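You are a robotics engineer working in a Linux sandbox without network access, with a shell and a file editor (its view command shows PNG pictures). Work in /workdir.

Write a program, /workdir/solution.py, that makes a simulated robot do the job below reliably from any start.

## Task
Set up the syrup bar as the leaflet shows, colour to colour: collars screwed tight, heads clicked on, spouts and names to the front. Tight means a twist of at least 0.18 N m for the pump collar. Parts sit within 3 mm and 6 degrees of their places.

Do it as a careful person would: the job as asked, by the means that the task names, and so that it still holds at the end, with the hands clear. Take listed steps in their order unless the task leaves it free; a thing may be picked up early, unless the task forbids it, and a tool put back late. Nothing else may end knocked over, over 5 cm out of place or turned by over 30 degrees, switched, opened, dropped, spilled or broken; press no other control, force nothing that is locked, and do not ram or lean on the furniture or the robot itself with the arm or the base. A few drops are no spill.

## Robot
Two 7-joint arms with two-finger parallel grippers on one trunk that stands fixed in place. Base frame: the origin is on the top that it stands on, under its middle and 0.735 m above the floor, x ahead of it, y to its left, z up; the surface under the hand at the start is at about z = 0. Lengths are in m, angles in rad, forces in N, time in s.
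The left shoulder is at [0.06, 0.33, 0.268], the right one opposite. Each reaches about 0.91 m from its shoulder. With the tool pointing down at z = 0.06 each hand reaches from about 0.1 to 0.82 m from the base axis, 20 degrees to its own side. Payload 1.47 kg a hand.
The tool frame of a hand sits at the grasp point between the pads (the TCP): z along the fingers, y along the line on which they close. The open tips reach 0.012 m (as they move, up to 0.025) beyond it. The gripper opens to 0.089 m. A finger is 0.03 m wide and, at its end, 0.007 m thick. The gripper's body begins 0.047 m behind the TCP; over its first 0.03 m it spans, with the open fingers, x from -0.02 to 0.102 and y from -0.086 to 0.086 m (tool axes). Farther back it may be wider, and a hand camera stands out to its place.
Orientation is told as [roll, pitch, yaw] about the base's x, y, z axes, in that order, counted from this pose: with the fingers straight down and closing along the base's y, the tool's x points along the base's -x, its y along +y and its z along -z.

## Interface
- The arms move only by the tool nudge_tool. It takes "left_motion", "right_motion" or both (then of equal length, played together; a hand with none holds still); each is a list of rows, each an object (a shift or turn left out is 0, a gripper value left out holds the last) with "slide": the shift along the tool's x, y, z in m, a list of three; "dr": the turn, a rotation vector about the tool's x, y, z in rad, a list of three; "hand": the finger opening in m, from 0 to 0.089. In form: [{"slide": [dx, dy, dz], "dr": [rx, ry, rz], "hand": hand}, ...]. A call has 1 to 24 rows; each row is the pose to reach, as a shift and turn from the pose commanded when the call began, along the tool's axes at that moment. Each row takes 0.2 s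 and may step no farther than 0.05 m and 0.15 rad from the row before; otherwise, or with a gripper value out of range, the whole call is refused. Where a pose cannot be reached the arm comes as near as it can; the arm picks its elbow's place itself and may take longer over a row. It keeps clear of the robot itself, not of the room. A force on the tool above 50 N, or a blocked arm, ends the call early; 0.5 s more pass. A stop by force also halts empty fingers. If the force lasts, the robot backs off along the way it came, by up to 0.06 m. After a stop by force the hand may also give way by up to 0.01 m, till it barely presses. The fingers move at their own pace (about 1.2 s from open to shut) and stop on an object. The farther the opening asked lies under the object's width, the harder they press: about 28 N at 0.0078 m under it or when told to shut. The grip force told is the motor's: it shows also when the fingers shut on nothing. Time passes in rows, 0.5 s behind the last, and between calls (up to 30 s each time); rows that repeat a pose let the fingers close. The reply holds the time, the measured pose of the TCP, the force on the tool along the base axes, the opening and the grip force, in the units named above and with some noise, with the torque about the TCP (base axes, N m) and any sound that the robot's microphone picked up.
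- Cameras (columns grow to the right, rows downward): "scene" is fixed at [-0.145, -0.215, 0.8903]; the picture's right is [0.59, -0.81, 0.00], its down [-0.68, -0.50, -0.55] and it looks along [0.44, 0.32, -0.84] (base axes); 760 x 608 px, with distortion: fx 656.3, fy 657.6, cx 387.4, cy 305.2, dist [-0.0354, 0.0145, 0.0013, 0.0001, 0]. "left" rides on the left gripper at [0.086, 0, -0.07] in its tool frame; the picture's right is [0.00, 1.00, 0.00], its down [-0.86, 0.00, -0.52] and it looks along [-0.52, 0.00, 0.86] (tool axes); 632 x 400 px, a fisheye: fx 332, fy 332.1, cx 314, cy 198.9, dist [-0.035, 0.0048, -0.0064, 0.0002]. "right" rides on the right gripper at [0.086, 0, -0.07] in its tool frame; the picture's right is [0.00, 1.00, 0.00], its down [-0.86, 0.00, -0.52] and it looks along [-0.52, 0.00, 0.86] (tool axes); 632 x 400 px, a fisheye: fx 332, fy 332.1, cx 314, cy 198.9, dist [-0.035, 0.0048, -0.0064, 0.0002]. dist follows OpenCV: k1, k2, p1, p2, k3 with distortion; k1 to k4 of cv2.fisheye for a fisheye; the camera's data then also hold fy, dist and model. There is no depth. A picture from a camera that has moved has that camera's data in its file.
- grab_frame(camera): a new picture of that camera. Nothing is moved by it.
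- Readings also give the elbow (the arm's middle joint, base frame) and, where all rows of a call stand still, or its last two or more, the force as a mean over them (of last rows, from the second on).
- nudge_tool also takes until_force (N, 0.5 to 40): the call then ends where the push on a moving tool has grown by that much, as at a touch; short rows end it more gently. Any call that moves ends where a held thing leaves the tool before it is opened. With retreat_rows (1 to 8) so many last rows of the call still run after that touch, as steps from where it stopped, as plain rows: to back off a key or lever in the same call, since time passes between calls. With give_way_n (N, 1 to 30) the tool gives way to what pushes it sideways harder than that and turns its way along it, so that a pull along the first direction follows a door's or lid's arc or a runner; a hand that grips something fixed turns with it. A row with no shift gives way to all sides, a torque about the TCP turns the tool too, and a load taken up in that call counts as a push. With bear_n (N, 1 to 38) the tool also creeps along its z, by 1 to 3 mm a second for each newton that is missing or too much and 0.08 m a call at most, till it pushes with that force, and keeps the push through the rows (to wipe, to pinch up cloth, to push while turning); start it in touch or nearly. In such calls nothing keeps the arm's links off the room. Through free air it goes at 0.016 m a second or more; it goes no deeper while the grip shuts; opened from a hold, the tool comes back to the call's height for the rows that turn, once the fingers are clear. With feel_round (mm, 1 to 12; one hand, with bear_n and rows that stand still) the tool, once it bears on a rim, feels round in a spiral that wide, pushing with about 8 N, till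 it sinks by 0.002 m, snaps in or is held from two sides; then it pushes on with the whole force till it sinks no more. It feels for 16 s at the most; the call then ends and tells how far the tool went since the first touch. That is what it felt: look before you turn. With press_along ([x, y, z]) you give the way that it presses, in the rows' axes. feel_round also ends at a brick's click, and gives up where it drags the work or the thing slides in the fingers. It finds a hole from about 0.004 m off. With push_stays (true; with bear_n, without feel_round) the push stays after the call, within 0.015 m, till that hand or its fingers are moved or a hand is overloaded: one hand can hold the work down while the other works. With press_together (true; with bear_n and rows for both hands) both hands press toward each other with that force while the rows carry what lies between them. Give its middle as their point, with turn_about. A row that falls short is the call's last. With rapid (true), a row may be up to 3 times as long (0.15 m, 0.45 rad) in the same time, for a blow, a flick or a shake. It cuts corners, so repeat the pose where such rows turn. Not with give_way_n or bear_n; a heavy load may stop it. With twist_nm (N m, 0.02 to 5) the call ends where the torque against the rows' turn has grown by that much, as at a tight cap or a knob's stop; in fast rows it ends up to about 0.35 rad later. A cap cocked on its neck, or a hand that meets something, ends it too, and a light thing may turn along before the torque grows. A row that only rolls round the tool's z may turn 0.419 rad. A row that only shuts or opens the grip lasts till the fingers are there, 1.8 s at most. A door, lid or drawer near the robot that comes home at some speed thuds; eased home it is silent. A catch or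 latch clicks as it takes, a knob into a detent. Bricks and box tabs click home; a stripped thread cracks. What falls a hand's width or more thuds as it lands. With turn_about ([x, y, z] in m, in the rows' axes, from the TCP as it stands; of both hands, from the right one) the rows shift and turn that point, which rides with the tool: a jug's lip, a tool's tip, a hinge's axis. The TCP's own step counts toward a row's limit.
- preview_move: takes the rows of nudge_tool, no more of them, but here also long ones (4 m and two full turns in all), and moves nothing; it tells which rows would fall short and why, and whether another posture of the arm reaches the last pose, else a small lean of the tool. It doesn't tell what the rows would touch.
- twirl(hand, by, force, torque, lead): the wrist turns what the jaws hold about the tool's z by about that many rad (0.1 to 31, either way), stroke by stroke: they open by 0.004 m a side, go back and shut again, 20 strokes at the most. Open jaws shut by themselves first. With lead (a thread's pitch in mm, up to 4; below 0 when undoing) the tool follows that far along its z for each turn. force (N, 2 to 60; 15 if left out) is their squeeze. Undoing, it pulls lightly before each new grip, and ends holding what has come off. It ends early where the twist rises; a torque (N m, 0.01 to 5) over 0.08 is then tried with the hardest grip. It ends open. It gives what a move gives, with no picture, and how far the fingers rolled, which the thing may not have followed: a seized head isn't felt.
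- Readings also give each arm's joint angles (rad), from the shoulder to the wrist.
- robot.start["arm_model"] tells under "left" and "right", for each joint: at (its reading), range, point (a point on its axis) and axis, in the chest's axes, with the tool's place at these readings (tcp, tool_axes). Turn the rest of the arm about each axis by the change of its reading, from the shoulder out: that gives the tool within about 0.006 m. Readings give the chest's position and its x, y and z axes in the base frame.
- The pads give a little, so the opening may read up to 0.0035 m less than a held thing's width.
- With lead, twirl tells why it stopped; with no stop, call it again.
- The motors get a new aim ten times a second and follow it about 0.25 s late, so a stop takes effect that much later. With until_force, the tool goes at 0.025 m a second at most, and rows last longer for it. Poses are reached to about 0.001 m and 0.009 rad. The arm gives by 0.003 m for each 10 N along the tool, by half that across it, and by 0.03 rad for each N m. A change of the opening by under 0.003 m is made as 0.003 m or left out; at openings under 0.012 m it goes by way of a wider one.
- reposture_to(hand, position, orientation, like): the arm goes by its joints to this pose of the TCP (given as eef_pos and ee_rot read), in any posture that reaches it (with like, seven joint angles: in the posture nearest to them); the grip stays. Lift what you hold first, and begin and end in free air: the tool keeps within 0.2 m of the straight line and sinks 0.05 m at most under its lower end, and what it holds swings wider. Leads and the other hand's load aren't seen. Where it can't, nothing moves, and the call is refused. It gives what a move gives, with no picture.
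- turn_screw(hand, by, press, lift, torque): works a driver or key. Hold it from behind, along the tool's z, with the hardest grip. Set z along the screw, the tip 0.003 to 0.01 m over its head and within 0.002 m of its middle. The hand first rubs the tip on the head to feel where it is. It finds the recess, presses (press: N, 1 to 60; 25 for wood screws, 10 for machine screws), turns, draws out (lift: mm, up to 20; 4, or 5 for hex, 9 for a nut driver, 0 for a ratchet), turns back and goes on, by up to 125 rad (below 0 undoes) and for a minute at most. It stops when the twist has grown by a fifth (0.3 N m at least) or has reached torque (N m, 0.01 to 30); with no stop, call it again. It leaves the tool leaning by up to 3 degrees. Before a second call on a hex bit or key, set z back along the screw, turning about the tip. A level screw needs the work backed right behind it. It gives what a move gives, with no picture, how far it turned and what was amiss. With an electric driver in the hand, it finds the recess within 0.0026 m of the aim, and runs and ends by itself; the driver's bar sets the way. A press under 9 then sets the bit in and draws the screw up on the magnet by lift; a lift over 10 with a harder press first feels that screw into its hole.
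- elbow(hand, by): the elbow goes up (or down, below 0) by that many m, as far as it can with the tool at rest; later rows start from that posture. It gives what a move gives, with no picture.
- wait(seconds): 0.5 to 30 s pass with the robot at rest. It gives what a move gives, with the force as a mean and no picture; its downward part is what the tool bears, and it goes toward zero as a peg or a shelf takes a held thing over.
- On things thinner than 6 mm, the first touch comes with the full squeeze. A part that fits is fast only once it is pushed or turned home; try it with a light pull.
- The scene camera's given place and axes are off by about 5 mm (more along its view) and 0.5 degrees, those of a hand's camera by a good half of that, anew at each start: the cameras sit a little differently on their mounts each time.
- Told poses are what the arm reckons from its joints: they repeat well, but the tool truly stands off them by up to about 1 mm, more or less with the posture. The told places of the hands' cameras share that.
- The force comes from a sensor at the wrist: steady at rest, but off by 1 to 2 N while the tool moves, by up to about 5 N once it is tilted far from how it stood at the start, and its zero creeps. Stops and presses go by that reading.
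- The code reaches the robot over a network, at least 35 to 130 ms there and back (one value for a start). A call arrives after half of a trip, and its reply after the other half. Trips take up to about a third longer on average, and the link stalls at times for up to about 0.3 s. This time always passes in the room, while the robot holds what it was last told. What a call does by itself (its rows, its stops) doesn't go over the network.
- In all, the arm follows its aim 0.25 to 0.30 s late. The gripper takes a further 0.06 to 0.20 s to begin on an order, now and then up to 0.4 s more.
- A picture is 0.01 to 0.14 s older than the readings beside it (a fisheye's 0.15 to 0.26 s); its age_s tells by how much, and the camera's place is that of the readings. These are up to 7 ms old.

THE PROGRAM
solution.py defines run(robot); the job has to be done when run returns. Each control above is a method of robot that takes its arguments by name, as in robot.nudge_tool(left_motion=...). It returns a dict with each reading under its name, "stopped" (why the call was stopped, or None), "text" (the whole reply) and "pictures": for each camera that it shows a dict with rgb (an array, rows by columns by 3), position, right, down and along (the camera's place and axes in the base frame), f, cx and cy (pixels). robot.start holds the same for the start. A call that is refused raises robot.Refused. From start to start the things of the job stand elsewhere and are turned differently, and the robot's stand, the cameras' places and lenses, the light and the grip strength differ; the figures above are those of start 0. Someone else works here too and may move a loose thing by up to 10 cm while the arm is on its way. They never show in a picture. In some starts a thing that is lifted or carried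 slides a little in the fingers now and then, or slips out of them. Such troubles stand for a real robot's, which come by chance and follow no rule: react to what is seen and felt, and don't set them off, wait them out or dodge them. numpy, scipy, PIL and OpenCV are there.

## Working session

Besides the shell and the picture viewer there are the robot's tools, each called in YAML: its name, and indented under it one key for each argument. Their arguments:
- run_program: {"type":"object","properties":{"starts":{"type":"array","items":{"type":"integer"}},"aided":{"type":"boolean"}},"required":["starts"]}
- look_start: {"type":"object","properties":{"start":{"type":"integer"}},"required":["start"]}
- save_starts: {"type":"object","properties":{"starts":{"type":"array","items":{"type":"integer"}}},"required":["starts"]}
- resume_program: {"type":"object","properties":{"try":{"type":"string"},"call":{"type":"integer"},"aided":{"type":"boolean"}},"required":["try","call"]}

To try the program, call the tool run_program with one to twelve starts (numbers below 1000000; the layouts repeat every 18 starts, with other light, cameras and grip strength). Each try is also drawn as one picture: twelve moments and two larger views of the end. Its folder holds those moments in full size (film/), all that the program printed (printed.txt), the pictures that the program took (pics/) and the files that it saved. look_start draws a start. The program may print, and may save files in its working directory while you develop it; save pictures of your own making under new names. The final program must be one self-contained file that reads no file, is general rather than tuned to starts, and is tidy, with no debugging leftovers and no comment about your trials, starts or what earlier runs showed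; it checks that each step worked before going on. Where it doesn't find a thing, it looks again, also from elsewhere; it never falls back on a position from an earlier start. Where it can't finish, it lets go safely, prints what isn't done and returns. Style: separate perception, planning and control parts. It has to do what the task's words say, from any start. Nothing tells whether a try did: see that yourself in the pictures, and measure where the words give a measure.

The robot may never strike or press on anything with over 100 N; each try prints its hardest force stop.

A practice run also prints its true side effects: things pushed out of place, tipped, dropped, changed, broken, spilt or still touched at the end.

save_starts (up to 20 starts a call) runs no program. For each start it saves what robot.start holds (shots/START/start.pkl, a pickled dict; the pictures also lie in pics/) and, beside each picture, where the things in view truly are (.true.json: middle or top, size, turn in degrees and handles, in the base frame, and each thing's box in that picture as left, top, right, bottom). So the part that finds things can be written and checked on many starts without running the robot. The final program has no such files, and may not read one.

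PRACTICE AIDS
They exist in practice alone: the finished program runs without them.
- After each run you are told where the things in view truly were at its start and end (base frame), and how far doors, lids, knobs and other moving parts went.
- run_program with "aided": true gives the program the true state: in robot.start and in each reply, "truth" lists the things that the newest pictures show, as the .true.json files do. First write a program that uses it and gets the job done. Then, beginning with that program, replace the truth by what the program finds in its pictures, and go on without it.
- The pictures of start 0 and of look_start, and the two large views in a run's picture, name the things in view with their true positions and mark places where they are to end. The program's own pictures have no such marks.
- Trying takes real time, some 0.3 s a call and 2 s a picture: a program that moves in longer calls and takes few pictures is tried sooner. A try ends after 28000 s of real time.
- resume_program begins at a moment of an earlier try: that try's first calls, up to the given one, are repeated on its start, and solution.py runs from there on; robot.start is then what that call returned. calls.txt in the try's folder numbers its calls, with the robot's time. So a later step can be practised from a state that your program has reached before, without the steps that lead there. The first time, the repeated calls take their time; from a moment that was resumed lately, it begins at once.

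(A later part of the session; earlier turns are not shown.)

```bash
cd /workdir; cat src/fa_rescue.py src/g_control.py src/i_job.py
```

```text
# ======================================================================================
# Planning: taking up a fallen part and righting it from hand to hand
# ======================================================================================

PASS_PRICE = 3.0
STAND_OFF = 0.11        # from this far back a hand comes to a part that the other holds
MEETING_PLACES = [pose_of(at, (pitch, 0, yaw)) @ pose_of(turn=(0, roll + 0.1, 0))
                  for at in ((0.28, 0, 0.36), (0.34, 0, 0.42))
                  for pitch, yaw, roll in itertools.product((0, -0.5, 0.5), (0, -0.5, 0.5), ROUND)]


def hand_balls(grip, grasp):
    """Balls in a part's frame that cover a hand as it closes on it, with room to spare round its body."""
    wrist = [(0, 0, z, 0.046) for z in (-0.17, -0.21)]
    body = np.vstack([LINK_BALLS[LINK_BALLS[:, 0] == TOOL, 1:], wrist]) + [0, 0, 0, 0.012]
    balls = np.vstack([body, finger_balls(grip.width), finger_balls(grip.opening)])
    return np.column_stack([carry(grasp, balls[:, :3]), balls[:, 3]])


@functools.cache
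def rescue_grasps(kind):
    """Grips, tool poses in the part's frame, prices and hand balls of all ways to hold a fallen part."""
    grips, grasps, prices = zip(*[(grip, grasp, min(price, 1 + 0.2 * price))
                                  for grip in RESCUES[kind] for grasp, price in grasps_of(grip)])
    return grips, grasps, np.array(prices), np.array(list(map(hand_balls, grips, grasps)))


def leaves_room(hand, kind):
    """For which of the rescue grasps a hand that holds the part leaves room."""
    others = rescue_grasps(kind)[3]
    return gaps_between(others[..., :3], others[..., 3], hand).min(1) > 0.0005


@functools.cache
def possible_passes(kind):
    return np.array([leaves_room(hand, kind) for hand in rescue_grasps(kind)[3]])


def prices_to_seat(part, seat, things, now):
    """For each side and rescue grasp, the price of all the rest of the way to the seat."""
    grips, grasps, handiness, _ = rescue_grasps(part.kind)
    fitting = np.array([bool(grip.fits) for grip in grips])
    prices = {side: np.full(len(grips), np.inf) for side in SIDES}
    for side, k in itertools.product(SIDES, np.flatnonzero(fitting)):
        way = plan_put(part, inverse(grasps[k]), seat, things, side, now)
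        if way:
            prices[side][k] = 2 * way.price + handiness[k]
    for side in SIDES * 3:
        onward = np.where(possible_passes(part.kind), prices[other(side)], np.inf).min(1)
        prices[side] = np.where(fitting, prices[side], onward + PASS_PRICE + handiness)
    return prices


def cheapest_pick(part, offers, things, now, askew):
    """The best of the offers (a grip, a grasp and its price for each side) that a hand can take up, or None."""
    picks = []
    for grip, grasp, prices in offers:
        tool, loads = part.pose @ grasp, [load_balls(part, inverse(grasp))]
        if tool[2, 2] < -0.55 and abs(tool[2, 1]) < askew and lowest_fingertip(tool, grip.width) > -0.0012:
            picks += [Transfer(way.price + prices[way.side] + 5 * abs(tool[2, 1]), part, grip, grasp, way)
                      for way in reaches([tool], things, finger_balls(grip.opening), loads)]
    return next((pick for pick in sorted(picks, key=lambda pick: pick.price) if np.isfinite(pick.price)
                 and has_room(pick.pick, things, finger_balls(pick.grip.opening), now)), None)


def plan_rescue(part, seat, things, now):
    """The best way to take up a part, however it lies, so that it can be passed on to its seat; or None."""
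    things = [each for each in things if each is not part]
    grips, grasps, _, _ = rescue_grasps(part.kind)
    onward = prices_to_seat(part, seat, things, now)
    prices = [{side: onward[side][k] for side in SIDES} for k in range(len(grips))]
    return cheapest_pick(part, zip(grips, grasps, prices), things, now, 0.3)


def plan_haul(part, things, now):
    """Any way, even askew, to lift a hemmed-in part so that it can be laid on a free spot; or None."""
    offers = [(grip, grasp @ turn_about(grip.pad, (roll, 0, 0)), dict.fromkeys(SIDES, 4 * abs(roll)))
              for grip in RESCUES[part.kind] + HAULS.get(part.kind, ()) for grasp, _ in grasps_of(grip)
              for roll in (0, -0.25, 0.25, -0.5, 0.5)]
    return cheapest_pick(part, offers, [each for each in things if each is not part], now, 0.6)


class Meeting(NamedTuple):
    price: float
    grip: Grip              # of the hand that takes the part
    grasp: np.ndarray
    postures: dict          # for each side, from the part back to the stand-off


def plan_meeting(grasps, things):
    """The price and both arms' postures for holding a part in the air with these grasps, one for each side."""
    between = unit(grasps['right'][:3, 2] - grasps['left'][:3, 2])
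    facing = pose_of(turn=Rotation.align_vectors([(0, 1, 0)], [between])[0].as_matrix())
    prices, postures, fingers = 0.0, {}, finger_balls(WIDE_OPEN)
    for side in SIDES:
        tools = np.array([[place @ facing @ shifted(grasps[side], -grasps['left'][:3, 3]) @ pose_of((0, 0, -back))
                           for back in np.linspace(0, STAND_OFF, 3)] for place in MEETING_PLACES])
        postures[side], price = Space(side, things, fingers).rate(tools)
        looks_up = 1.5 * ramp(tools[:, 0, 2, :3] @ CAMERA_AXIS, -0.6, 0.6) + 2 * ramp(tools[:, 0, 2, 2], 0, 0.5)
        wrist_flipped = postures[side][..., 5].min(1) < 0.3
        prices = prices + price + looks_up + 3 * wrist_flipped
    for k in np.argsort(prices)[:np.isfinite(prices).sum()]:
        left, right = (np.column_stack(arm_balls(side, postures[side][k, 0]))[LINK_BALLS[:, 0] < TOOL]
                       for side in SIDES)
        if gaps_between(left[:, :3], left[:, 3], right).min() > 0.04:
            return prices[k], {side: postures[side][k] for side in SIDES}
    return np.inf, None


def plan_pass(part, grip, in_hand, seat, things, side, now):
    """The meeting at which the other hand takes over a held part, or None."""
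    grips, grasps, _, _ = rescue_grasps(part.kind)
    onward = np.where(leaves_room(hand_balls(grip, inverse(in_hand)), part.kind),
                      prices_to_seat(part, seat, things, now)[other(side)], np.inf)
    best = Meeting(np.inf, None, None, None)
    for k in np.argsort(onward)[:6]:
        price, postures = plan_meeting({side: inverse(in_hand), other(side): grasps[k]}, things)
        if price + onward[k] < best.price:
            best = Meeting(price + onward[k], grips[k], grasps[k], postures)
    return best if best.grip else None


def plan_set_down(part, in_hand, gap, things, side):
    """The postures and the tool pose with which a held part meets a free spot of the table, or None."""
    riding = finger_balls(gap) + load_balls(part, in_hand)
    tools = [tool_down(x, y, 0, yaw, wrap(upright_lean(in_hand), np.pi / 2))
             for x, y, yaw in itertools.product((0.2, 0.3, 0.4), np.arange(-0.3, 0.55, 0.1), SQUARE)]
    tools = [raised(tool, headroom(tool, riding) - OVER_ALL) for tool in tools]
    ways = reaches(tools, things, riding + [(0, 0, 0.02, 0.06)], sides=[side])
    return (ways[0].postures, tools[ways[0].choice]) if ways else None


# ======================================================================================
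# Control: the moves of one arm, and pictures
# ======================================================================================

class Trouble(Exception):
    """A step did not go as it should."""


class Arm:
    """One arm with its latest readings, its camera's mount and what it holds."""

    def __init__(self, robot, side):
        self.robot, self.side = robot, side
        self.mount = np.eye(4)      # the camera's true pose in the frame of its told pose
        self.hold = None
        self.read(robot.start)

    def read(self, reply):
        position, angles, self.joints, self.force, self.gap = (
            np.array(reply[f'{self.side}_{name}'], float)
            for name in ('eef_pos', 'ee_rot', 'joint angles', 'wrist_force', 'finger_gap'))
        self.pose = pose_of(position, Rotation.from_euler('xyz', angles).as_matrix() @ TOOL_DOWN)
        DBG.reply(reply)  #D
        return reply

    def call(self, control, **arguments):
        try:
            return self.read(control(**arguments))
        except self.robot.Refused as refusal:
            raise Trouble(f'a move of the {self.side} arm was refused: {refusal}') from refusal

    def nudge(self, rows, **options):
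        return self.call(self.robot.nudge_tool, **{f'{self.side}_motion': rows}, **options)

    def move(self, target, step=0.03, **options):
        """Goes straight to a tool pose; returns why it stopped early, if it did."""
        change = inverse(self.pose) @ target
        slide, turn = change[:3, 3], turn_of(change)
        count = int(min(max(length(slide) / step, length(turn) / min(10 * step, 0.1)) + 1, 24))
        return self.nudge([{'slide': (share * slide).tolist(), 'dr': (share * turn).tolist()}
                           for share in np.arange(1, count + 1) / count], **options)['stopped']

    def go(self, target, **options):
        """A move that has to arrive."""
        stopped = self.move(target, **options)
        if stopped or apart(self.pose, target) > 0.008:
            raise Trouble(f'the {self.side} hand did not get through: {stopped or "out of reach"}')

    def push(self, shift):
        """Shifts the commanded pose along the base axes, whatever the tool bears on; returns the reply."""
        count = int(length(shift) / 0.02 + 1)
        return self.nudge([{'slide': (share * shift @ self.pose[:3, :3]).tolist()}
                           for share in np.arange(1, count + 1) / count])

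    def press(self, idle, most, lowest):
        """Presses down step by step, giving way sideways, until a force or a height is reached or something snaps.

        Returns the shift of the commanded pose, and whether it snapped.
        """
        pushed, snapped = np.zeros(3), False
        while not snapped and (self.force - idle)[2] < most and self.pose[2, 3] > lowest and pushed[2] > -0.06:
            force = self.force - idle
            step = 0.00025 * force * [1, 1, 0] - (0.003 if force[2] < most - 27 else 0.0012) * UP
            reply = self.push(step)
            pushed, snapped = pushed + step, 'snap' in str(reply.get('heard'))
            if reply['stopped']:
                break
        return pushed, snapped

    def feel_down(self):
        """Bears down with what the hand holds, and circles until that sinks into its seat."""
        self.nudge([{}] * 3, bear_n=6, feel_round=2.5, press_along=(-UP @ self.pose[:3, :3]).tolist())

    def grip(self, opening):
        self.nudge([{'hand': float(opening)}])

    def reposture(self, posture):
        """Goes to a posture by the joints; tells whether the robot took the order."""
        tool = tool_at(self.side, posture)
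        angles = Rotation.from_matrix(tool[:3, :3] @ TOOL_DOWN).as_euler('xyz')
        try:
            reply = self.read(self.robot.reposture_to(
                hand=self.side, position=tool[:3, 3].tolist(), orientation=angles.tolist(), like=posture.tolist()))
        except self.robot.Refused:
            DBG.say('REFUSED', self.side, self.joints, posture.round(2))  #D
            return False
        if reply['stopped']:
            raise Trouble(f'the {self.side} arm was stopped: {reply["stopped"]}')
        return True

    def follow(self, postures):
        """Passes through postures. Where the robot finds no way by itself, it is led by shorter steps."""
        for posture in postures:
            for between in np.linspace(self.joints, posture, 5)[1:]:
                if self.reposture(posture):
                    break
                if not self.reposture(between):
                    self.go(tool_at(self.side, between))

    def twirl(self, **options):
        return self.call(self.robot.twirl, hand=self.side, **options)

    def rest(self):
        """Stands still for a moment; returns the mean force on the tool."""
        self.call(self.robot.wait, seconds=0.5)
        return self.force

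    def riding(self):
        """Balls that cover the fingers and what they hold."""
        return finger_balls(self.gap) + (load_balls(self.hold.part, self.hold.in_hand) if self.hold else [])

    def still_holds(self):
        """The held part still stops the fingers, if only with a thinner place."""
        return self.gap > self.hold.grip.squeeze + 0.002

    def is_low(self):
        return headroom(self.pose, self.riding()) > 0.004

    def rise(self):
        if self.is_low():
            self.go(raised(self.pose, headroom(self.pose, self.riding())))

    def release(self, thing):
        self.grip((self.hold.grip if self.hold else GRIPS[thing.kind]).opening)
        self.hold = None
        self.move(raised(self.pose, 0.03), step=0.01)


class Hold:
    """A part in a hand."""

    def __init__(self, part, grip, in_hand, way_back=None):
        self.part, self.grip, self.in_hand, self.way_back = part, grip, in_hand, way_back
        self.agreement = 0.83       # how well the hand's camera should show it while it has not slipped
        self.in_doubt = False
        self.misses = 0

    def pads(self):
        """The pose between the pads, in the tool's frame, with y on the closing line and z along the part."""
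        along = (self.in_hand @ pose_of(turn=self.grip.end))[:3, 2]
        return pose_of(self.grip.pad, (0, np.arctan2(along[0], along[2]), 0))


def view_from(picture, camera, arms):
    """A view from a picture that was taken with the arms as they stand."""
    solids = body_solids({side: arm.joints for side, arm in arms.items()},
                         {side: arm.gap for side, arm in arms.items()}, camera)
    DBG.picture(picture, camera, arms)  #D
    if camera not in arms:
        return View(picture, np.eye(4), solids)
    arm = arms[camera]
    fingertips = Thing('fingertips', pose=arm.pose) if arm.gap > WIDE_OPEN - 0.001 else None
    return View(picture, arm.mount, solids, fingertips)


# ======================================================================================
# The job
# ======================================================================================

PLACE_TOLERANCE, SPOUT_TOLERANCE = 0.003, np.radians(4)
MOST_TROUBLES = 40


class Job:
    """The leaflet's steps, each checked and tried again where it went wrong."""

    def __init__(self, robot):
        self.scene = Scene()
        self.hands = Hands(robot, self.scene)
        self.done, self.clicked, self.troubles = set(), set(), 0

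    def pending(self, kinds=KINDS):
        return [part for kind in kinds for part in self.scene.parts[kind].values()
                if part not in self.done or not self.scene.is_seated(part)]

    def persist(self, step, *arguments, tries=12):
        """Does a step, after each trouble anew; tells whether it was done."""
        self.scene.snags.clear()
        for _ in range(tries):
            try:
                step(*arguments)
                DBG.snap(self)  #D
                return True
            except Trouble as trouble:
                print(f'Trouble: {trouble}')
                DBG.trouble(self)  #D
                self.troubles += 1
                if self.troubles > MOST_TROUBLES:
                    raise
            with contextlib.suppress(Trouble):
                self.hands.recover()
        return False

    def verify(self, part, view, proud=0.0):
        """Checks that the view shows a part in its place."""
        scene = self.scene
        believed = part.pose
        if not scene.refit([part], [view], ON_ITS_SEAT):
            scene.lose(part)
            raise Trouble(f'the {part} is not seen in its place')
        error = inverse(raised(scene.seat(part), proud)) @ part.pose
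        DBG.say(f'verify {(error[:3, 3] * 1000).round(1)} {np.degrees(wrap(yaw_of(error), np.pi / 2)):.1f}', part)  #D
        part.pose = pose_of(believed[:3, 3], part.pose[:3, :3])
        if part.kind == 'bottle':
            scene.refit([part], [view])
        if part.kind == 'head' and abs(yaw_of(error)) > SPOUT_TOLERANCE:
            raise Trouble(f'the spout of the {part} is not to the front')
        if length(error[:3, 3]) > PLACE_TOLERANCE + proud:
            raise Trouble(f'the {part} does not sit well')

    def fit_head(self, head, arm):
        """Lets go of a head on its stem, or else turns its spout to the front; then clicks it on."""
        scene, hands = self.scene, self.hands
        if arm:
            arm.release(head)
        else:
            goal = pose_of(head.pose[:3, 3], scene.seat(head)[:3, :3])
            transfer = plan_transfer(head, goal, scene.things, hands.now())
            if transfer is None:
                raise Trouble(f'no hand can turn the {head}')
            arm = hands.drag(transfer, goal)
        if head not in self.clicked:
            self.verify(head, hands.look(arm), GRIPS['head'].proud)
            arm = hands.click(head)
            self.clicked.add(head)
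        return arm

    def fetch(self, parts):
        """Picks up one of the parts: one that has fallen, or else the handiest."""
        scene, hands = self.scene, self.hands
        found = [part for part in parts if part.pose is not None]
        fallen = [part for part in found if tilt_of(part.pose) > 0.1]
        for plan, group in ((plan_rescue, fallen), (plan_transfer, set(found) - set(fallen)), (plan_rescue, found)):
            transfers = [plan(part, scene.seat(part), scene.things, hands.now()) for part in found if part in group]
            if any(transfers):
                transfer = min(filter(None, transfers), key=lambda each: (each.thing not in scene.upset, each.price))
                self.done.discard(transfer.thing)
                self.clicked.discard(transfer.thing)
                return hands.pick(transfer)
        for part in found:
            in_stand = part.kind in scene.stands and part not in scene.upset
            transfer = not in_stand and plan_haul(part, scene.things, hands.now())
            if transfer:
                hands.put_back(hands.pick(transfer))
                raise Trouble(f'the {part} was hemmed in')
        scene.lose(*parts)
        raise Trouble('out of sight or reach: ' + names(parts))

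    def advance(self, kinds):
        """Brings the next part to its place and fastens it."""
        scene, hands = self.scene, self.hands
        arm = hands.busy()
        if arm and arm.hold.misses >= (5 if arm.hold.part.kind in scene.stands else 2):
            hands.put_back(arm)
        hands.search()
        if not any(map(scene.is_seated, scene.loose)):
            self.shift(plan_caddy_slide)
        arm, pending = hands.busy(), self.pending(kinds)
        if not pending:
            return
        parts = [part for part in pending if part.kind == pending[0].kind]
        if scene.caddy.pose is None or arm and arm.hold.part not in parts:
            if arm:
                hands.put_back(arm)
            raise Trouble('the work so far is not as it was')
        seated = [part for part in parts if scene.is_seated(part) and part.kind in ('collar', 'head')]
        if not arm and not seated:
            arm = self.fetch(parts)
        part = arm.hold.part if arm else seated[0]
        while arm and not arm.hold.grip.fits:
            arm = hands.pass_on(arm)
        if arm:
            hands.put(arm)
        if part.kind == 'collar':
            arm = hands.tighten(part, arm)
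        elif part.kind == 'head':
            arm = self.fit_head(part, arm)
        else:
            arm.release(part)
        self.verify(part, hands.look(arm))
        self.done.add(part)

    def assemble(self, kinds):
        while self.pending(kinds):
            if not self.persist(self.advance, kinds):
                raise Trouble('the next part could not be fitted')

    def shift(self, plan):
        """Slides the caddy or the rack for as long as plan(scene, postures) asks for it."""
        scene, hands = self.scene, self.hands
        for _ in range(3):
            slide = plan(scene, hands.now())
            if not slide:
                return
            if hands.busy():
                hands.put_back(hands.busy())
            else:
                hands.drag(*slide)
                if slide[0].thing is scene.caddy:
                    scene.lose(scene.caddy)
            hands.search()

    def look_over(self):
        """Looks at the whole bar; what is amiss becomes pending again."""
        scene, views = self.scene, []
        x, y, _ = carry(scene.caddy.pose, (0, -0.04, 0))
        for turn, side in itertools.product((0, 0.6, -0.6, 1.4, -1.4, np.pi), SIDES):
            views = views or self.hands.look_from(side, x, y, 0.29, yaw_of(scene.caddy.pose) - np.pi / 2 + turn)
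        for view in views:
            scene.lose(*scene.gone([part for part in self.done if part.pose is not None], [view]))
            for head in filter(scene.is_seated, scene.parts['head'].values()):
                scene.refit([head], [view])
                if abs(yaw_of(inverse(scene.caddy.pose) @ head.pose)) > 1.2 * SPOUT_TOLERANCE:
                    self.done.discard(head)

    def work(self):
        DBG.resume(self)  #D
        self.persist(self.hands.survey, tries=3)
        self.assemble(KINDS[:-1])
        self.persist(self.shift, plan_rack_slide, tries=3)
        try:
            self.assemble(KINDS)
            self.persist(self.look_over, tries=2)
            self.assemble(KINDS)
        finally:
            self.let_go()
            if not self.persist(self.shift, plan_rack_return, tries=3):
                print('Not done: the rack is not back in its place')

    def let_go(self):
        """Ends with the hands empty and clear of everything."""
        for _ in range(3):
            with contextlib.suppress(Trouble):
                self.hands.recover()
                if not self.hands.busy():
                    return
                self.hands.put_back(self.hands.busy())


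def run(robot):
    job = Job(robot)
    DBG.job = job  #D
    try:
        job.work()
    except Trouble as trouble:
        print(f'Giving up: {trouble}')
    job.let_go()
    print('Not done: ' + names(job.pending()) if job.pending() else 'The syrup bar is set up.')
    DBG.end()  #D
```

```bash
cd /workdir; cat src/h_hands.py
```

```text
# ======================================================================================
# Control: both arms getting about, looking and handling things
# ======================================================================================

# Where the hands look round from: side, the tool's x, y, z, and the direction from it to its camera.
LOOKOUTS = (('left', 0.36, 0.2, 0.4, 0.0), ('right', 0.36, -0.2, 0.4, 0.0), ('left', 0.3, 0.25, 0.38, -1.6),
            ('left', 0.33, 0.33, 0.36, -2.1), ('left', 0.36, 0.45, 0.38, 0.3), ('left', 0.24, 0.42, 0.36, 1.6),
            ('left', 0.3, 0.1, 0.28, -0.6), ('right', 0.3, -0.25, 0.36, -1.3), ('right', 0.25, -0.1, 0.3, 2.8),
            ('right', 0.3, 0.05, 0.36, 1.4), ('right', 0.33, 0.05, 0.28, 0.2))
# Tries at a seat: towards the hand's camera, along the closing line, and about the upright.
AIMS = ((0, 0, 0), (0, 0, 0), (0.0015, 0, 0), (-0.0015, 0, 0), (0, 0.0015, 0.044), (0, -0.0015, -0.044))
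GUARD = 9               # N; ends a move that should touch nothing
BOTTLE_WEIGHT = 1.2     # N, at the least
STEM_FORCE = 18         # N, at the most, to slide a head on to its stem
CLICK_FORCE = 42        # N, at the most, to click it home
CADDY_RELIEF = 11       # N taken off the caddy's weight to slide it; it is too heavy to be lifted
TWIST = 0.25            # N m; the task asks for 0.18
THREAD_PITCH = 3        # mm


class Hands:
    """The two arms at work in a scene, which they keep up to date."""

    def __init__(self, robot, scene):
        self.robot, self.scene = robot, scene
        self.arms = {side: Arm(robot, side) for side in SIDES}
        self.errand = None      # the side and the tool pose that the last travel was for

    # ---- getting about

    def now(self):
        return {side: arm.joints for side, arm in self.arms.items()}

    def busy(self):
        return next((arm for arm in self.arms.values() if arm.hold), None)

    def travel(self, arm, postures):
        """Goes to the last of the postures, with the other arm clear of all of them."""
        self.errand = arm.side, tool_at(arm.side, postures[0])
        for each in self.arms.values():
            each.rise()
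        paths = plan_travel(arm.side, postures, self.scene.things, arm.riding(), self.now())
        if paths is None:
            raise Trouble(f'the {arm.side} arm has no clear way')
        self.arms[other(arm.side)].follow(paths[0])
        arm.follow(paths[1])

    def sidestep(self, arm, distances):
        idle = self.arms[other(arm.side)]
        tool = plan_sidestep(arm.side, arm.pose, self.scene.things, arm.riding(), idle.joints, distances)
        DBG.say('sidestep', ((tool - arm.pose)[:3, 3] * 1000).round())  #D
        arm.move(tool, step=0.006, until_force=GUARD)

    def recover(self):
        """Brings the hands up, holding nothing but a part that is still on its way."""
        if self.errand:
            self.scene.snags.append(Thing('snag', *self.errand))
        for arm in self.arms.values():
            arm.rest()
            if arm.hold and arm.hold.part.pose is not None:
                arm.hold = None
            elif arm.hold and not arm.still_holds():
                self.scene.upset.add(arm.hold.part)
                arm.hold = None
            if not arm.hold and arm.is_low():
                arm.grip(min(arm.gap + 0.015, WIDE_OPEN))
        for _, arm in itertools.product(range(3), self.arms.values()):
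            try:
                arm.rise()
            except Trouble:
                self.sidestep(arm, (0.025, 0.05))

    # ---- looking

    def look(self, arm):
        arm.rest()
        reply = self.robot.grab_frame(camera=arm.side)
        DBG.reply(reply)  #D
        return view_from(reply['pictures'][arm.side], arm.side, self.arms)

    def look_from(self, side, x, y, z, bearing, lean=0.0):
        """The view from a high place, in a list that is empty if the hand can't go there."""
        arm, things = self.arms[side], self.scene.things
        for each in self.arms.values():
            each.rise()
        postures, price = Space(side, things, arm.riding()).rate([[tool_down(x, y, z, bearing + np.pi, lean)]])
        if np.isinf(price[0]) or not plan_travel(side, postures[0], things, arm.riding(), self.now()):
            return []
        self.travel(arm, postures[0])
        return [self.look(arm)]

    def survey(self):
        scene = self.scene
        views = [view_from(picture, camera, self.arms) for camera, picture in self.robot.start['pictures'].items()]
        scene.find_room(views)
        for arm in self.arms.values():
            arm.go(raised(arm.pose, max(0.36 - arm.pose[2, 3], 0.01)))
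        for lookout in LOOKOUTS:
            views += self.look_from(*lookout)
            scene.find_room(views)
        views = [view for view in views if view.fisheye]
        scene.survey(views, [arm.mount for arm in self.arms.values()])
        scene.find_room(views)
        DBG.survey(self)  #D

    def look_round(self, part, spot):
        """Close views of a spot from three sides, from high enough to clear the part that may be there."""
        things, fingers, views = self.scene.things, finger_balls(WIDE_OPEN), []
        low = spot[2] + 0.06 + np.ptp(part.corners, axis=0).max() / 2
        places = list(itertools.product((0, 0.06, 0.14), (0, 0.06), (0, -0.5, 0.5)))
        for bearing in np.pi + np.array([-2.1, 0, 2.1]):
            tools = [tool_down(*spot[:2], low + up, bearing + turn + np.pi) @ pose_of((back, 0, 0))
                     for up, back, turn in places]
            ways = sorted(reaches(tools, things, fingers), key=lambda way: way.price + 0.1 * way.choice)
            way = next((way for way in ways if has_room(way, things, fingers, self.now())), None)
            if way:
                arm = self.arms[way.side]
                self.travel(arm, way.postures)
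                arm.grip(WIDE_OPEN)
                arm.go(tools[way.choice], step=0.02, until_force=GUARD)
                views.append(self.look(arm))
        return views

    def search(self):
        """Looks round until nothing is missing, beginning where it was last seen."""
        scene, views = self.scene, []
        held = [arm.hold.part for arm in self.arms.values() if arm.hold]
        lost = [thing for thing in scene.missing() if thing not in held]
        near = next((scene.last_seen[thing][:2, 3] for thing in lost if thing in scene.last_seen), np.zeros(2))
        for lookout in sorted(LOOKOUTS, key=lambda lookout: length(lookout[1:3] - near)):
            if not lost:
                return
            views += self.look_from(*lookout)
            for thing in lost if len(views) > 1 else ():
                if thing not in scene.upset:
                    scene.find(thing, views, RECOGNISED + 0.15 * (len(views) < 5))
                    DBG.found(thing)  #D
            lost = [thing for thing in lost if thing.pose is None]
        if lost and not held:
            self.search_fallen(views)

    def search_fallen(self, views):
        """Takes a close look at the spots where the views show the colours of missing parts."""
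        scene = self.scene
        scene.lose(*scene.gone([thing for thing in scene.loose if thing.pose is not None], views))
        for part in scene.missing() if scene.caddy.pose is not None else ():
            for spot in scene.landing_spots(part, views):
                DBG.say('spot', part, spot.round(3), round(part.score, 2))  #D
                scene.recognise(part, spot, self.look_round(part, spot))
                DBG.found(part)  #D
                if part.pose is not None:
                    scene.upset.add(part)
                    break

    def inspect(self, arm, body, views):
        """Adds a view, and refits what the hand holds and the things that it is about to meet."""
        scene, hold, view = self.scene, arm.hold, self.look(arm)
        views.append(view)
        if hold:
            if not arm.still_holds():
                raise Trouble(f'the {hold.part} has left the fingers')
            if scene.track_held(hold, arm.pose, view) < 0.7 * hold.agreement:
                hold.in_doubt = True
                raise Trouble(f'the {hold.part} seems to have slipped in the fingers')
        near = [thing for thing in scene.loose if thing.pose is not None and thing not in body
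                and not scene.is_seated(thing) and length((thing.pose - arm.pose)[:2, 3]) < 0.25]
        lost = scene.gone(near, [view]) + ([] if not body or scene.refit(body, views) else body)
        if lost:
            scene.lose(*lost)
            raise Trouble('not where it was: ' + names(lost))
        return view

    def show(self, arm):
        """Holds a part out for the other hand's camera, to see from two sides how it lies in the fingers."""
        hold, helper, towards = arm.hold, self.arms[other(arm.side)], MIRROR[arm.side]
        helper.grip(WIDE_OPEN)
        lean = np.clip(upright_lean(hold.in_hand), -0.55, 0.55)
        self.look_from(arm.side, 0.28, -0.08 * towards, 0.38, 0.7 * towards, lean)
        views = self.look_from(helper.side, 0.28, 0.11 * towards, 0.38, np.pi / 2 * towards, -0.6) + [self.look(arm)]
        self.locate(arm, views)
        hold.agreement = min(self.scene.track_held(hold, arm.pose, views[-1]), 0.85 * hold.agreement)
        hold.in_doubt = False

    def locate(self, arm, views):
        if not arm.still_holds() or not self.scene.locate_held(arm.hold, arm.pose, views):
            arm.hold.misses += 1
            raise Trouble(f'the {arm.hold.part} is not seen in the fingers')

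    # ---- handling

    def take(self, transfer, beside=()):
        """Closes a hand on a thing, looking at it, and at the things beside it, again on the way down."""
        thing, grip, grasp = transfer.thing, transfer.grip, transfer.grasp
        arm, fingers, views = self.arms[transfer.pick.side], finger_balls(grip.opening), []
        body = [thing, *beside] if thing in self.scene.loose else []
        if abs(arm.gap - grip.opening) > 0.003:
            arm.rise()
            arm.grip(grip.opening)
        self.travel(arm, transfer.pick.postures)
        sunk = carry(thing.pose, thing.corners)[:, 2].max() - (thing.pose @ grasp)[2, 3] + fingertip(grip.opening)
        for move, height, step, force in ((arm.go, sunk + 0.015, 0.02, GUARD), (arm.move, 0, 0.003, 5)):
            self.inspect(arm, body, views)
            if not reaches([thing.pose @ grasp], self.scene.others(thing), fingers, sides=[arm.side]):
                raise Trouble(f'there is no room for the hand at the {thing}')
            move(raised(thing.pose @ grasp, height), step=step, until_force=force)
        self.inspect(arm, body, views)
        if apart(arm.pose, thing.pose @ grasp) > 0.004:
            raise Trouble(f'the {thing} is not between the fingers')
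        arm.grip(grip.squeeze)
        DBG.note('took', thing, arm)  #D
        if abs(arm.gap - grip.width) > 0.003:
            raise Trouble(f'the fingers did not close on the {thing}')
        return arm

    def pick(self, transfer):
        part, arm = transfer.thing, self.take(transfer)
        in_hand = gripped(part.kind, transfer.grip, inverse(arm.pose) @ part.pose, transfer.grasp)
        arm.hold = Hold(part, transfer.grip, in_hand, transfer.put and (transfer.pick.postures, arm.pose))
        self.scene.lose(part)
        arm.go(raised(arm.pose, 0.03), step=0.006)
        if part in self.scene.upset:        # it may lie against or under something
            self.sidestep(arm, (0, 0.03, 0.06, 0.12))
        arm.rise()
        DBG.picked(arm)  #D
        return arm

    def pass_on(self, giver):
        """Hands a part to the other hand, which takes it by another end; returns that arm."""
        scene, hold, part, taker = self.scene, giver.hold, giver.hold.part, self.arms[other(giver.side)]
        meeting = plan_pass(part, hold.grip, hold.in_hand, scene.seat(part), scene.things, giver.side, self.now())
        if meeting is None:
            hold.misses += 1
            raise Trouble(f'the other hand cannot take the {part} as it is held')
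        taker.rise()
        taker.grip(meeting.grip.opening)
        self.travel(giver, meeting.postures[giver.side][:1])
        space = Space(taker.side, scene.things, taker.riding(), giver.joints, giver.riding())
        path = space.path(taker.joints, meeting.postures[taker.side][-1])
        if path is None:
            raise Trouble(f'the {taker.side} arm has no clear way')
        taker.follow(path)
        empty, opening = taker, meeting.grip.opening
        try:
            self.close_in(giver, taker, meeting)
            taker.hold, giver.hold = Hold(part, meeting.grip, inverse(taker.pose) @ giver.pose @ hold.in_hand), None
            taker.hold.in_doubt = True
            empty, opening = giver, hold.grip.opening
        finally:
            empty.grip(opening)
            empty.move(empty.pose @ pose_of((0, 0, -STAND_OFF)), step=0.008)
        return taker

    def close_in(self, giver, taker, meeting):
        """Brings the fingers of one hand round the part in the other, and shuts them."""
        hold, views = giver.hold, [self.look(giver)]
        for back, step in ((0.045, 0.015), (0, 0.003)):
            views.append(self.look(taker))
            self.locate(giver, views)
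            goal = giver.pose @ hold.in_hand @ meeting.grasp
            ours, theirs = hand_balls(meeting.grip, meeting.grasp), hand_balls(hold.grip, inverse(hold.in_hand))
            room = gaps_between(ours[:, :3], ours[:, 3], theirs).min()
            if length(turn_of(inverse(goal) @ taker.pose)) > 0.5 or room < -0.001:
                raise Trouble(f'the {hold.part} lies otherwise in the fingers than it seemed')
            taker.go(goal @ pose_of((0, 0, -back)), step=step, until_force=6)
        taker.grip(meeting.grip.squeeze)
        DBG.note('passed', hold.part, taker)  #D
        if abs(taker.gap - meeting.grip.width) > 0.003:
            hold.misses += 1
            raise Trouble(f'the other hand did not close on the {hold.part}')

    def put_back(self, arm):
        """Sets the held part down where this hand took it from, or else on a free spot."""
        hold = arm.hold
        way = hold.way_back or plan_set_down(hold.part, hold.in_hand, arm.gap, self.scene.things, arm.side)
        if way is None:
            raise Trouble(f'there is no room to set the {hold.part} down')
        postures, tool = way
        self.travel(arm, postures)
        arm.go(raised(tool, arm.pose[2, 3] - tool[2, 3]))
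        if not arm.move(raised(tool, 0.025), step=0.01, until_force=5):
            arm.move(raised(tool, -0.02), step=0.002, until_force=4)
        arm.release(hold.part)

    def put(self, arm):
        """Sets the held part on its seat, and keeps hold of it."""
        scene, hold, part, views = self.scene, arm.hold, arm.hold.part, []
        grip, supports = GRIPS[part.kind], scene.supports(part)
        if hold.in_doubt:
            self.show(arm)
        way = plan_put(part, hold.in_hand, scene.seat(part), scene.things, arm.side, self.now())
        if way is None:
            hold.misses += 1
            raise Trouble(f'the {part} cannot be brought to its place as it is held')

        def aim_at(forward=0, sideways=0, yaw=0):
            tool = scene.seat(part) @ flat_pose(0, 0, grip.fits[way.choice] + yaw) @ inverse(hold.in_hand)
            return shifted(tool, level_axes(tool)[:, :2] @ (forward, sideways))

        self.travel(arm, way.postures)
        self.inspect(arm, supports, views)
        arm.go(raised(aim_at(), grip.entry + 0.008), step=0.02, until_force=GUARD)
        for offset in AIMS[:None if hold.misses else 2]:
            view = self.inspect(arm, supports, views[:1])
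            if part.kind == 'card':
                scene.fit_slot(part, view)
            if self.lower(arm, aim_at(*offset)):
                part.pose = raised(scene.seat(part) @ flat_pose(0, 0, grip.fits[way.choice]), grip.proud)
                return
        hold.misses, hold.in_doubt = hold.misses + 1, True
        raise Trouble(f'the {part} does not go in')

    def lower(self, arm, aim):
        """One try at a seat; tells whether the held part went in. If not, the hand is above the seat again."""
        part, idle, pushed = arm.hold.part, arm.force, np.zeros(3)
        grip = GRIPS[part.kind]
        deep_enough = aim[2, 3] + grip.proud + grip.spare
        arm.go(raised(aim, grip.entry + 0.004), step=0.002)
        DBG.note('over', part, arm)  #D
        stopped = grip.entry > 0.04 and arm.move(raised(aim, 0.03), step=0.004, until_force=grip.force)
        stopped = stopped or arm.move(raised(aim, -0.005 - 0.0006 * grip.force), step=0.0015, until_force=grip.force)
        DBG.note(f'down {(arm.pose - aim)[2, 3] * 1000:.1f} {bool(stopped)}', part, arm)  #D
        if stopped and arm.still_holds() and deep_enough <= arm.pose[2, 3] < aim[2, 3] + 0.03:
            if part.kind == 'head':
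                pushed, _ = arm.press(idle, STEM_FORCE, deep_enough - grip.spare / 2)
            else:
                arm.feel_down()
            DBG.note(f'felt {(arm.pose - aim)[2, 3] * 1000:.1f}', part, arm)  #D
        if not arm.still_holds():
            raise Trouble(f'the {part} has left the fingers')
        reached = arm.pose
        if stopped and reached[2, 3] < deep_enough:
            return True
        arm.push(-pushed * UP)
        arm.go(raised(reached, aim[2, 3] + grip.entry + 0.008 - reached[2, 3]), step=0.01)
        if part.kind in ('pump', 'collar', 'head') and (idle - arm.rest())[2] > BOTTLE_WEIGHT:
            DBG.note('STUCK', part, arm)  #D
            arm.move(reached, step=0.002, until_force=grip.force)       # it is on, and has lifted the bottle
            return True
        return False

    def drag(self, transfer, goal):
        """Takes hold of a thing and slides or turns it to the goal without lifting it."""
        scene, thing = self.scene, transfer.thing
        self.travel(self.arms[transfer.pick.side], np.vstack([transfer.put.postures, transfer.pick.postures]))
        start, arm = thing.pose, self.take(transfer)
        scene.homes.setdefault(thing, thing.pose)
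        in_hand = inverse(arm.pose) @ thing.pose
        feel = {'bear_n': CADDY_RELIEF, 'press_along': [0, 0, -1]} if thing is scene.caddy else {'until_force': 15}
        arm.move(shifted(goal, (thing.pose - start)[:3, 3]) @ inverse(in_hand), step=0.003, **feel)
        thing.pose = levelled(arm.pose @ in_hand, start[2, 3])
        DBG.note(f'dragged {goal[:2, 3].round(3)} {np.degrees(yaw_of(goal)):.0f}', thing, arm)  #D
        arm.release(thing)
        return arm

    def tighten(self, collar, arm):
        """Screws a collar down, with the hand that holds it if that holds it well and can turn there."""
        scene = self.scene
        if arm and (apart(arm.pose @ arm.hold.in_hand, collar.pose) > 0.004
                    or not can_twirl(arm.side, arm.joints, scene.others(collar), self.now()[other(arm.side)])):
            arm.release(collar)
            arm = None
        if arm is None:
            transfer = plan_twirl(collar, scene.things, self.now())
            if transfer is None:
                raise Trouble(f'no hand can turn the {collar}')
            arm = self.take(transfer, scene.supports(collar))
        reply = arm.twirl(by=20, force=20, torque=TWIST, lead=THREAD_PITCH)
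        DBG.note(f'twirl {reply["stopped"]} {reply.get("fingers rolled")} {reply.get("heard")}', collar, arm)  #D
        arm.release(collar)
        if 'torque asked' not in str(reply['stopped']):
            raise Trouble(f'the {collar} did not come tight')
        collar.pose = scene.seat(collar)
        return arm

    def click(self, head):
        """Presses a head home with the shut fingertips."""
        way, home = plan_press(self.scene.seat(head), self.scene.others(head), self.now())
        if way is None:
            raise Trouble(f'no hand can press the {head}')
        arm = self.arms[way.side]
        arm.rise()
        arm.grip(0)
        self.travel(arm, way.postures)
        arm.go(raised(home, 0.016), step=0.01, until_force=GUARD)
        idle = arm.rest()
        arm.move(home, step=0.0015, until_force=4)
        pushed, snapped = arm.press(idle, CLICK_FORCE, home[2, 3] - 0.004)
        clicked = snapped or abs(arm.pose[2, 3] - home[2, 3]) < 0.0015 and (arm.force - idle)[2] > CLICK_FORCE
        DBG.note(f'press {(arm.pose - home)[2, 3] * 1000:.1f} {snapped}', head, arm)  #D
        arm.push(0.012 * UP - pushed)
        arm.grip(0.07)
        if not clicked:
            raise Trouble(f'the {head} did not click')
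        head.pose = self.scene.seat(head)
        return arm
```

```bash
cd /workdir; cat src/e_scene.py
```

```text
# ======================================================================================
# Perception: what is known about the room
# ======================================================================================

def turns(count, period, origin=(0, 0, 0)):
    return [flat_pose(0, 0, k * period / count) @ pose_of(origin) for k in range(count)]


def facing_robot(pose):
    return pose @ flat_pose(0, 0, np.pi * (pose[:3, 1] @ pose[:3, 3] < 0))


# How things stand before they are picked up, in the order in which they are looked for.
RESTS = {'caddy': turns(72, 2 * np.pi, (0, -POCKET_Y, 0)), 'bottle': turns(6, np.pi / 2),
         'card': turns(18, np.pi, HOLDER_FLOOR * UP), 'head': turns(24, 2 * np.pi),
         'pump': turns(1, 0, RACK_TOP * UP), 'collar': turns(1, 0)}
# How parts come to lie when they have fallen: turns about their z, then about x, then about y (degrees).
FALLS = {'bottle': [(0, 90, 0), (0, 65, 0), (0, 115, 0), (0, 30, 0), (0, 180, 0)],
         'pump': [(0, tilt, 0) for tilt in (85, 102, 65, 40, 125)],
         'collar': [(0, 90, 0), (0, 40, 0)],
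         'head': [(0, 180, 0), (77, 83, 0), (-77, 83, 0)],
         'card': [(0, 90, 0), (0, 65, 0), (0, 90, 25), (0, 25, 0), (0, 90, 65)]}
ANY_WAY = (0.006, 0.006, 0.006, 0.15, 0.15, 0.15)
ON_ITS_FOOT = (0.006, 0.006, 0, 0, 0, 0.15)
NEARLY_KNOWN = (0.003, 0.003, 0, 0, 0, 0.08)
IN_ITS_ROW = (0.003, 0.003, 0, 0, 0, 0)
IN_THE_CADDY = (0.003, 0.003, 0, 0, 0, 0.02)
ON_ITS_SEAT = (0.002, 0.002, 0.003, 0, 0, 0.15)
HELD_FAST = (0.0006, 0.0005, 0.0005, 0, 0, 0)
SLIPPED = (0.003, 0.0005, 0.003, 0.005, 0.1, 0)
TWISTING = {'head': 0.05, 'card': 0.01}     # how far these may turn between the pads unnoticed
RECOGNISED, STILL_THERE = 0.4, 0.28      # the shares of an outline that have to show


class Scene:
    """The things in the room. Those that are not found, or are in a hand, have no pose."""

    def __init__(self):
        self.leaflet, self.caddy, self.rack, self.holder = map(Thing, ('leaflet', 'caddy', 'rack', 'holder'))
        self.walls = {facing: Thing('wall') for facing in (0, np.pi / 2, -np.pi / 2)}
        self.parts = {kind: {colour: Thing(kind, colour) for colour in COLOURS} for kind in SEAT_HEIGHTS}
        self.loose = [self.caddy] + [part for kind in list(RESTS)[1:] for part in self.parts[kind].values()]
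        self.fixtures = [self.leaflet, self.rack, self.holder, *self.walls.values()]
        self.stands = {'pump': self.rack, 'card': self.holder}
        self.last_seen = {}
        self.upset = set()  # parts that may have fallen over
        self.homes = {}     # where things stood before a hand slid them
        self.snags = []     # tool poses on the way to which the present step has gone wrong

    @property
    def things(self):
        return self.loose + self.fixtures + self.snags

    def others(self, thing):
        return [each for each in self.things if each is not thing]

    def supports(self, part):
        return [self.parts[kind][part.colour] for kind in BENEATH[part.kind]] or [self.caddy]

    def seat(self, part):
        """Where a part belongs: squared to the caddy, and in line with the parts beneath it."""
        seat, beneath = seat_of(part.kind, part.colour, self.caddy.pose), self.supports(part)[0]
        if beneath is not self.caddy:
            seat[:2, 3] = beneath.pose[:2, 3]
        return seat

    def is_seated(self, thing):
        return self.caddy.pose is not None and is_at_seat(thing, self.caddy.pose)

    def lose(self, *things):
        for thing in things:
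            if thing.pose is not None:
                self.last_seen[thing], thing.pose = thing.pose, None

    def missing(self):
        return [thing for thing in self.loose if thing.pose is None]

    def find_room(self, views):
        if self.leaflet.pose is None:
            anchors = itertools.product(np.arange(0.38, 0.63, 0.08), np.arange(-0.2, 0.3, 0.08),
                                        np.radians(np.arange(-114, -65, 4)))
            poses = [flat_pose(*anchor) for anchor in anchors]
            self.leaflet.pose = best_match(self.leaflet, views, [], poses, 0.048)[1]
        if self.leaflet.pose is not None:
            hand_views = [view for view in views if view.fisheye]
            adjust([self.leaflet], hand_views, [], (0.02, 0.02, 0, 0, 0, 0.1), reaches=(8, 4))
        for facing, wall in self.walls.items():
            wall.pose = find_wall(views, [self.leaflet], facing)

    def free_cells(self):
        """The cells of the table on which a thing that is not yet found may stand."""
        cells = np.insert(TABLE_GRID[1::3, 1::3], 2, 0.015, axis=2)
        solid = [thing for thing in self.things if thing not in self.stands.values()]
        free = ((obstacles_of(solid).distance(cells) > 0.004)
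                & (obstacles_of(self.walls.values()).distance(cells) > 0.02)
                & (gaps_between(cells, 0, FEET) > 0) & (cells[..., 0] > 0))
        return free.repeat(3, 0).repeat(3, 1)

    def find(self, thing, views, least=RECOGNISED):
        """Looks for a thing all over the table, where it was last seen and where it belongs."""
        thing.pose, best, rests = None, (0.0, None), RESTS[thing.kind]
        if thing is self.caddy and thing in self.last_seen:     # once filled, it looks alike both ways round
            rests = [rest for rest in rests if rest[:3, 0] @ self.last_seen[thing][:3, 0] > 0]
        spots = list(guesses(thing, views, self.things, rests, self.free_cells()))
        if thing in self.last_seen:
            spots.append([self.last_seen[thing]])
            if self.caddy.pose is not None:
                spots.append([seat_of(thing.kind, thing.colour, self.caddy.pose)])
        for poses in spots:
            thing.pose = best_match(thing, views, self.things, poses, 0.016)[1]
            if thing.pose is not None:
                adjust([thing], views, self.things, ON_ITS_FOOT, reaches=(5, 3, 2))
                share, seen = support(thing, views, self.things)
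                thing.score = share, seen  #D
                if share > least and seen > 0.5 and share * seen / (seen + 1) > best[0]:
                    best = share * seen / (seen + 1), thing.pose
        thing.pose = best[1]
        if thing.pose is not None:
            self.follow_up(thing)

    def follow_up(self, thing):
        """Places what goes with a thing that has been found: its stand, its load, or what it hides beneath it."""
        if thing.kind in self.stands:
            self.place_stand(thing.kind)
        if thing is self.caddy and thing in self.last_seen:
            for part in self.loose:
                if is_at_seat(part, self.last_seen[thing]):
                    part.pose = thing.pose @ inverse(self.last_seen[thing]) @ part.pose
        for beneath in self.supports(thing) if self.is_seated(thing) else ():
            if beneath.pose is None:
                beneath.pose = self.last_seen.get(beneath)

    def landing_spots(self, part, views):
        """Yields the points, near the table or near something on it, at which a fallen part may lie."""
        heights = np.array([0.005, 0.02, 0.035, 0.055, 0.09, 0.115, 0.135, 0.175])
        cells = np.array([np.insert(TABLE_GRID[1::3, 1::3], 2, height, axis=2) for height in heights])
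        bearers = obstacles_of(thing for thing in self.things if thing.kind not in ('wall', 'leaflet'))
        allowed = ((np.minimum(bearers.distance(cells), cells[..., 2]) < length(part.solids[0].half) + 0.01)
                   & (obstacles_of(self.walls.values()).distance(cells) > 0)
                   & (gaps_between(cells, 0, MAST_BALLS) > 0) & (cells[..., 0] > -0.03))
        return blobs(part, views, self.things, heights, allowed.repeat(3, 1).repeat(3, 2))

    def recognise(self, part, spot, views):
        """Finds a part near a spot, however it lies, in close views from several sides."""
        heights = np.arange(max(spot[2] - 0.04, 0.002), spot[2] + 0.04, 0.006)
        spot = next(blobs(part, views, self.things, heights, length(TABLE_GRID - spot[:2]) < 0.05), spot)
        falls = [pose_of(turn=Rotation.from_euler('zxy', fall, degrees=True).as_matrix()) for fall in FALLS[part.kind]]
        rests = [RESTS[part.kind][0]] + [raised(fall, -carry(fall, part.corners)[:, 2].min()) for fall in falls]
        middle, best = part.solids[0].frame[:3, 3], (RECOGNISED, None)
        for rest, (slack, weight) in itertools.product(rests, ((ON_ITS_FOOT, 1.0), (ANY_WAY, 0.9))):
            poses = [turn @ rest for turn in turns(36, 2 * np.pi)]
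            poses = [shifted(pose, (spot - carry(pose, middle)) * np.sign(slack[:3])) for pose in poses]
            part.pose = best_match(part, views, self.things, poses, 0.024)[1]
            if part.pose is not None:
                adjust([part], views, self.things, slack, reaches=(12, 9, 6, 4, 3, 2), pivot=pose_of(spot))
                share, seen = support(part, views, self.things)
                DBG.tried(part, share, seen)  #D
                if weight * share * seen / (seen + 0.2) > best[0]:
                    best = weight * share * seen / (seen + 0.2), part.pose
        part.pose = best[1]
        part.score = best[0]  #D
        if part.pose is not None:
            self.read_mark(part, views)

    def read_mark(self, part, views):
        """Settles which way round a card or a collar is; where the views don't tell, it stays as believed."""
        if part.kind in MARKS:
            poses = [part.pose] + [part.pose @ flip for flip in MARKS[part.kind].flips]
            DBG.say('marks', part, np.round([pattern(part, pose, views, self.things) for pose in poses], 2))  #D
            part.pose = max(poses, key=lambda pose: pattern(part, pose, views, self.things))

    def place_stand(self, kind):
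        """The rack and the holder stand under their rows of three. Cards face the robot, square to their row."""
        stand = self.stands[kind]
        row = [part for part in self.parts[kind].values()
               if part.pose is not None and np.allclose(part.pose[2], RESTS[kind][0][2], atol=0.001)]
        spots = np.array([part.pose[:2, 3] for part in row])
        if len(row) == 3 and abs(cdist(spots, spots).max() - 2 * PITCH[kind]) < 0.015:
            along = np.linalg.svd(spots - spots.mean(0))[2][0]
            stand.pose = facing_robot(flat_pose(*spots.mean(0), np.arctan2(along[1], along[0])))
        for card in row if kind == 'card' else ():
            in_row = stand.pose is not None and abs((inverse(stand.pose) @ card.pose)[1, 3]) < 0.008
            card.pose = pose_of(card.pose[:3, 3], stand.pose[:3, :3]) if in_row else facing_robot(card.pose)

    def survey(self, views, mounts):
        """Finds what is missing, then fits all things and the cameras' mounts together; twice over."""
        for least in (0.7 * RECOGNISED, RECOGNISED):
            for thing in self.loose:
                if thing.pose is None or support(thing, views, self.things)[0] < 0.5:
                    self.find(thing, views, least)
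            adjust([thing for thing in self.loose if thing.pose is not None], views, self.things, ON_ITS_FOOT, mounts)
            for kind in self.stands:
                self.place_stand(kind)

    def refit(self, body, views, slack=None):
        """Fits things that stand together to close views; tells whether the newest view still shows them."""
        before = [thing.pose for thing in body]
        slack = slack or (IN_ITS_ROW if body[0].kind == 'card' else NEARLY_KNOWN)
        adjust(body, views, self.things, slack, reaches=(9, 6, 4, 3, 2, 2), pivot=pose_of(body[0].pose[:3, 3]))
        shares, seen = np.array([support(thing, views[-1:], self.things) for thing in body]).T
        DBG.fit(body, views, shares, seen)  #D
        if seen.max() > 0.25 and shares @ seen > STILL_THERE * seen.sum():
            return True
        for thing, pose in zip(body, before):
            thing.pose = pose
        return seen.max() <= 0.25

    def fit_slot(self, card, view):
        """Refines the caddy's pose by the slot of this card alone."""
        seat = self.seat(card)
        slot = Thing('slot', pose=seat)
        adjust([slot], [view], [], IN_THE_CADDY, reaches=(8, 6, 4, 3, 2), pivot=seat)
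        DBG.say('   slot', ((inverse(seat) @ slot.pose)[:2, 3] * 1000).round(1))  #D
        self.caddy.pose = levelled(slot.pose @ inverse(seat) @ self.caddy.pose)

    def gone(self, things, views):
        """Those of the things that the views should show well and don't."""
        lost = []
        for thing in things:
            before = thing.pose
            adjust([thing], views, self.things, NEARLY_KNOWN, reaches=(6, 3))
            share, seen = support(thing, views, self.things)
            thing.pose = before
            if seen > 0.6 and share < 0.5 * STILL_THERE:
                lost.append(thing)
        return lost

    def fit_held(self, part, pads, views, slack, twisting):
        slack = slack[:5] + (twisting * TWISTING.get(part.kind, 0),)
        adjust([part], views, self.things, slack, reaches=(4, 3, 2, 2), pivot=pads)

    def track_held(self, hold, tool, view):
        """Refines a held part's pose; returns the share of its outline that the hand's view confirms."""
        part = Thing(hold.part.kind, hold.part.colour, tool @ hold.in_hand, held=True)
        self.fit_held(part, tool @ hold.pads(), [view], HELD_FAST, 1)
        outline = Outline(part, part.pose, view, scenery_for(part, view, self.things))
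        ends = np.abs(outline.normals[:, 0]) < 0.85       # the edges along the fingers stay when it slips
        agreement = 0.0
        if ends.any():
            miss, clear = outline.edges(3)
            agreement = np.mean(((np.abs(miss) < 1.8) & (clear > 0.3))[ends])
        DBG.fit([part], [view], [agreement], [0], 'held')  #D
        view.robot_solids = view.robot_solids + part.placed()
        hold.in_hand = inverse(tool) @ part.pose
        return agreement

    def locate_held(self, hold, tool, views):
        """Finds a part anew that may have slid, swung and twisted between the pads; tells whether it is seen."""
        part, pads = Thing(hold.part.kind, hold.part.colour, held=True), tool @ hold.pads()
        twists = np.linspace(-1, 1, 5) if part.kind in TWISTING else [0]
        best = STILL_THERE, None
        for slid, spans in ((0, (0.008,)), (0.01, (0.02, 0.008))):
            part.pose = shifted(tool @ hold.in_hand, slid * tool[:3, 2])
            for span in spans:
                slips = [pads @ pose_of(turn=(0, 30 * span * swing, 15 * span * twist)) @ inverse(pads) @ part.pose
                         for swing in np.linspace(-1, 1, int(1000 * span) + 1) for twist in twists]
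                match = best_match(part, views, self.things, slips, span, tool[:3, [0, 2]].T)[1]
                part.pose = part.pose if match is None else match
            for _ in range(2):
                self.fit_held(part, pads, views, SLIPPED, 5)
            best = max(best, (support(part, views, self.things)[0], part.pose), key=lambda each: each[0])
        part.pose = best[1]
        if part.pose is None:
            return False
        DBG.fit([part], views, *[support(part, [view], self.things)[:1] for view in (views[0], views[-1])], 'shown')  #D
        if hold.part in self.upset and part.kind == 'card':
            self.read_mark(part, views)
        hold.in_hand = inverse(tool) @ part.pose
        return True
```

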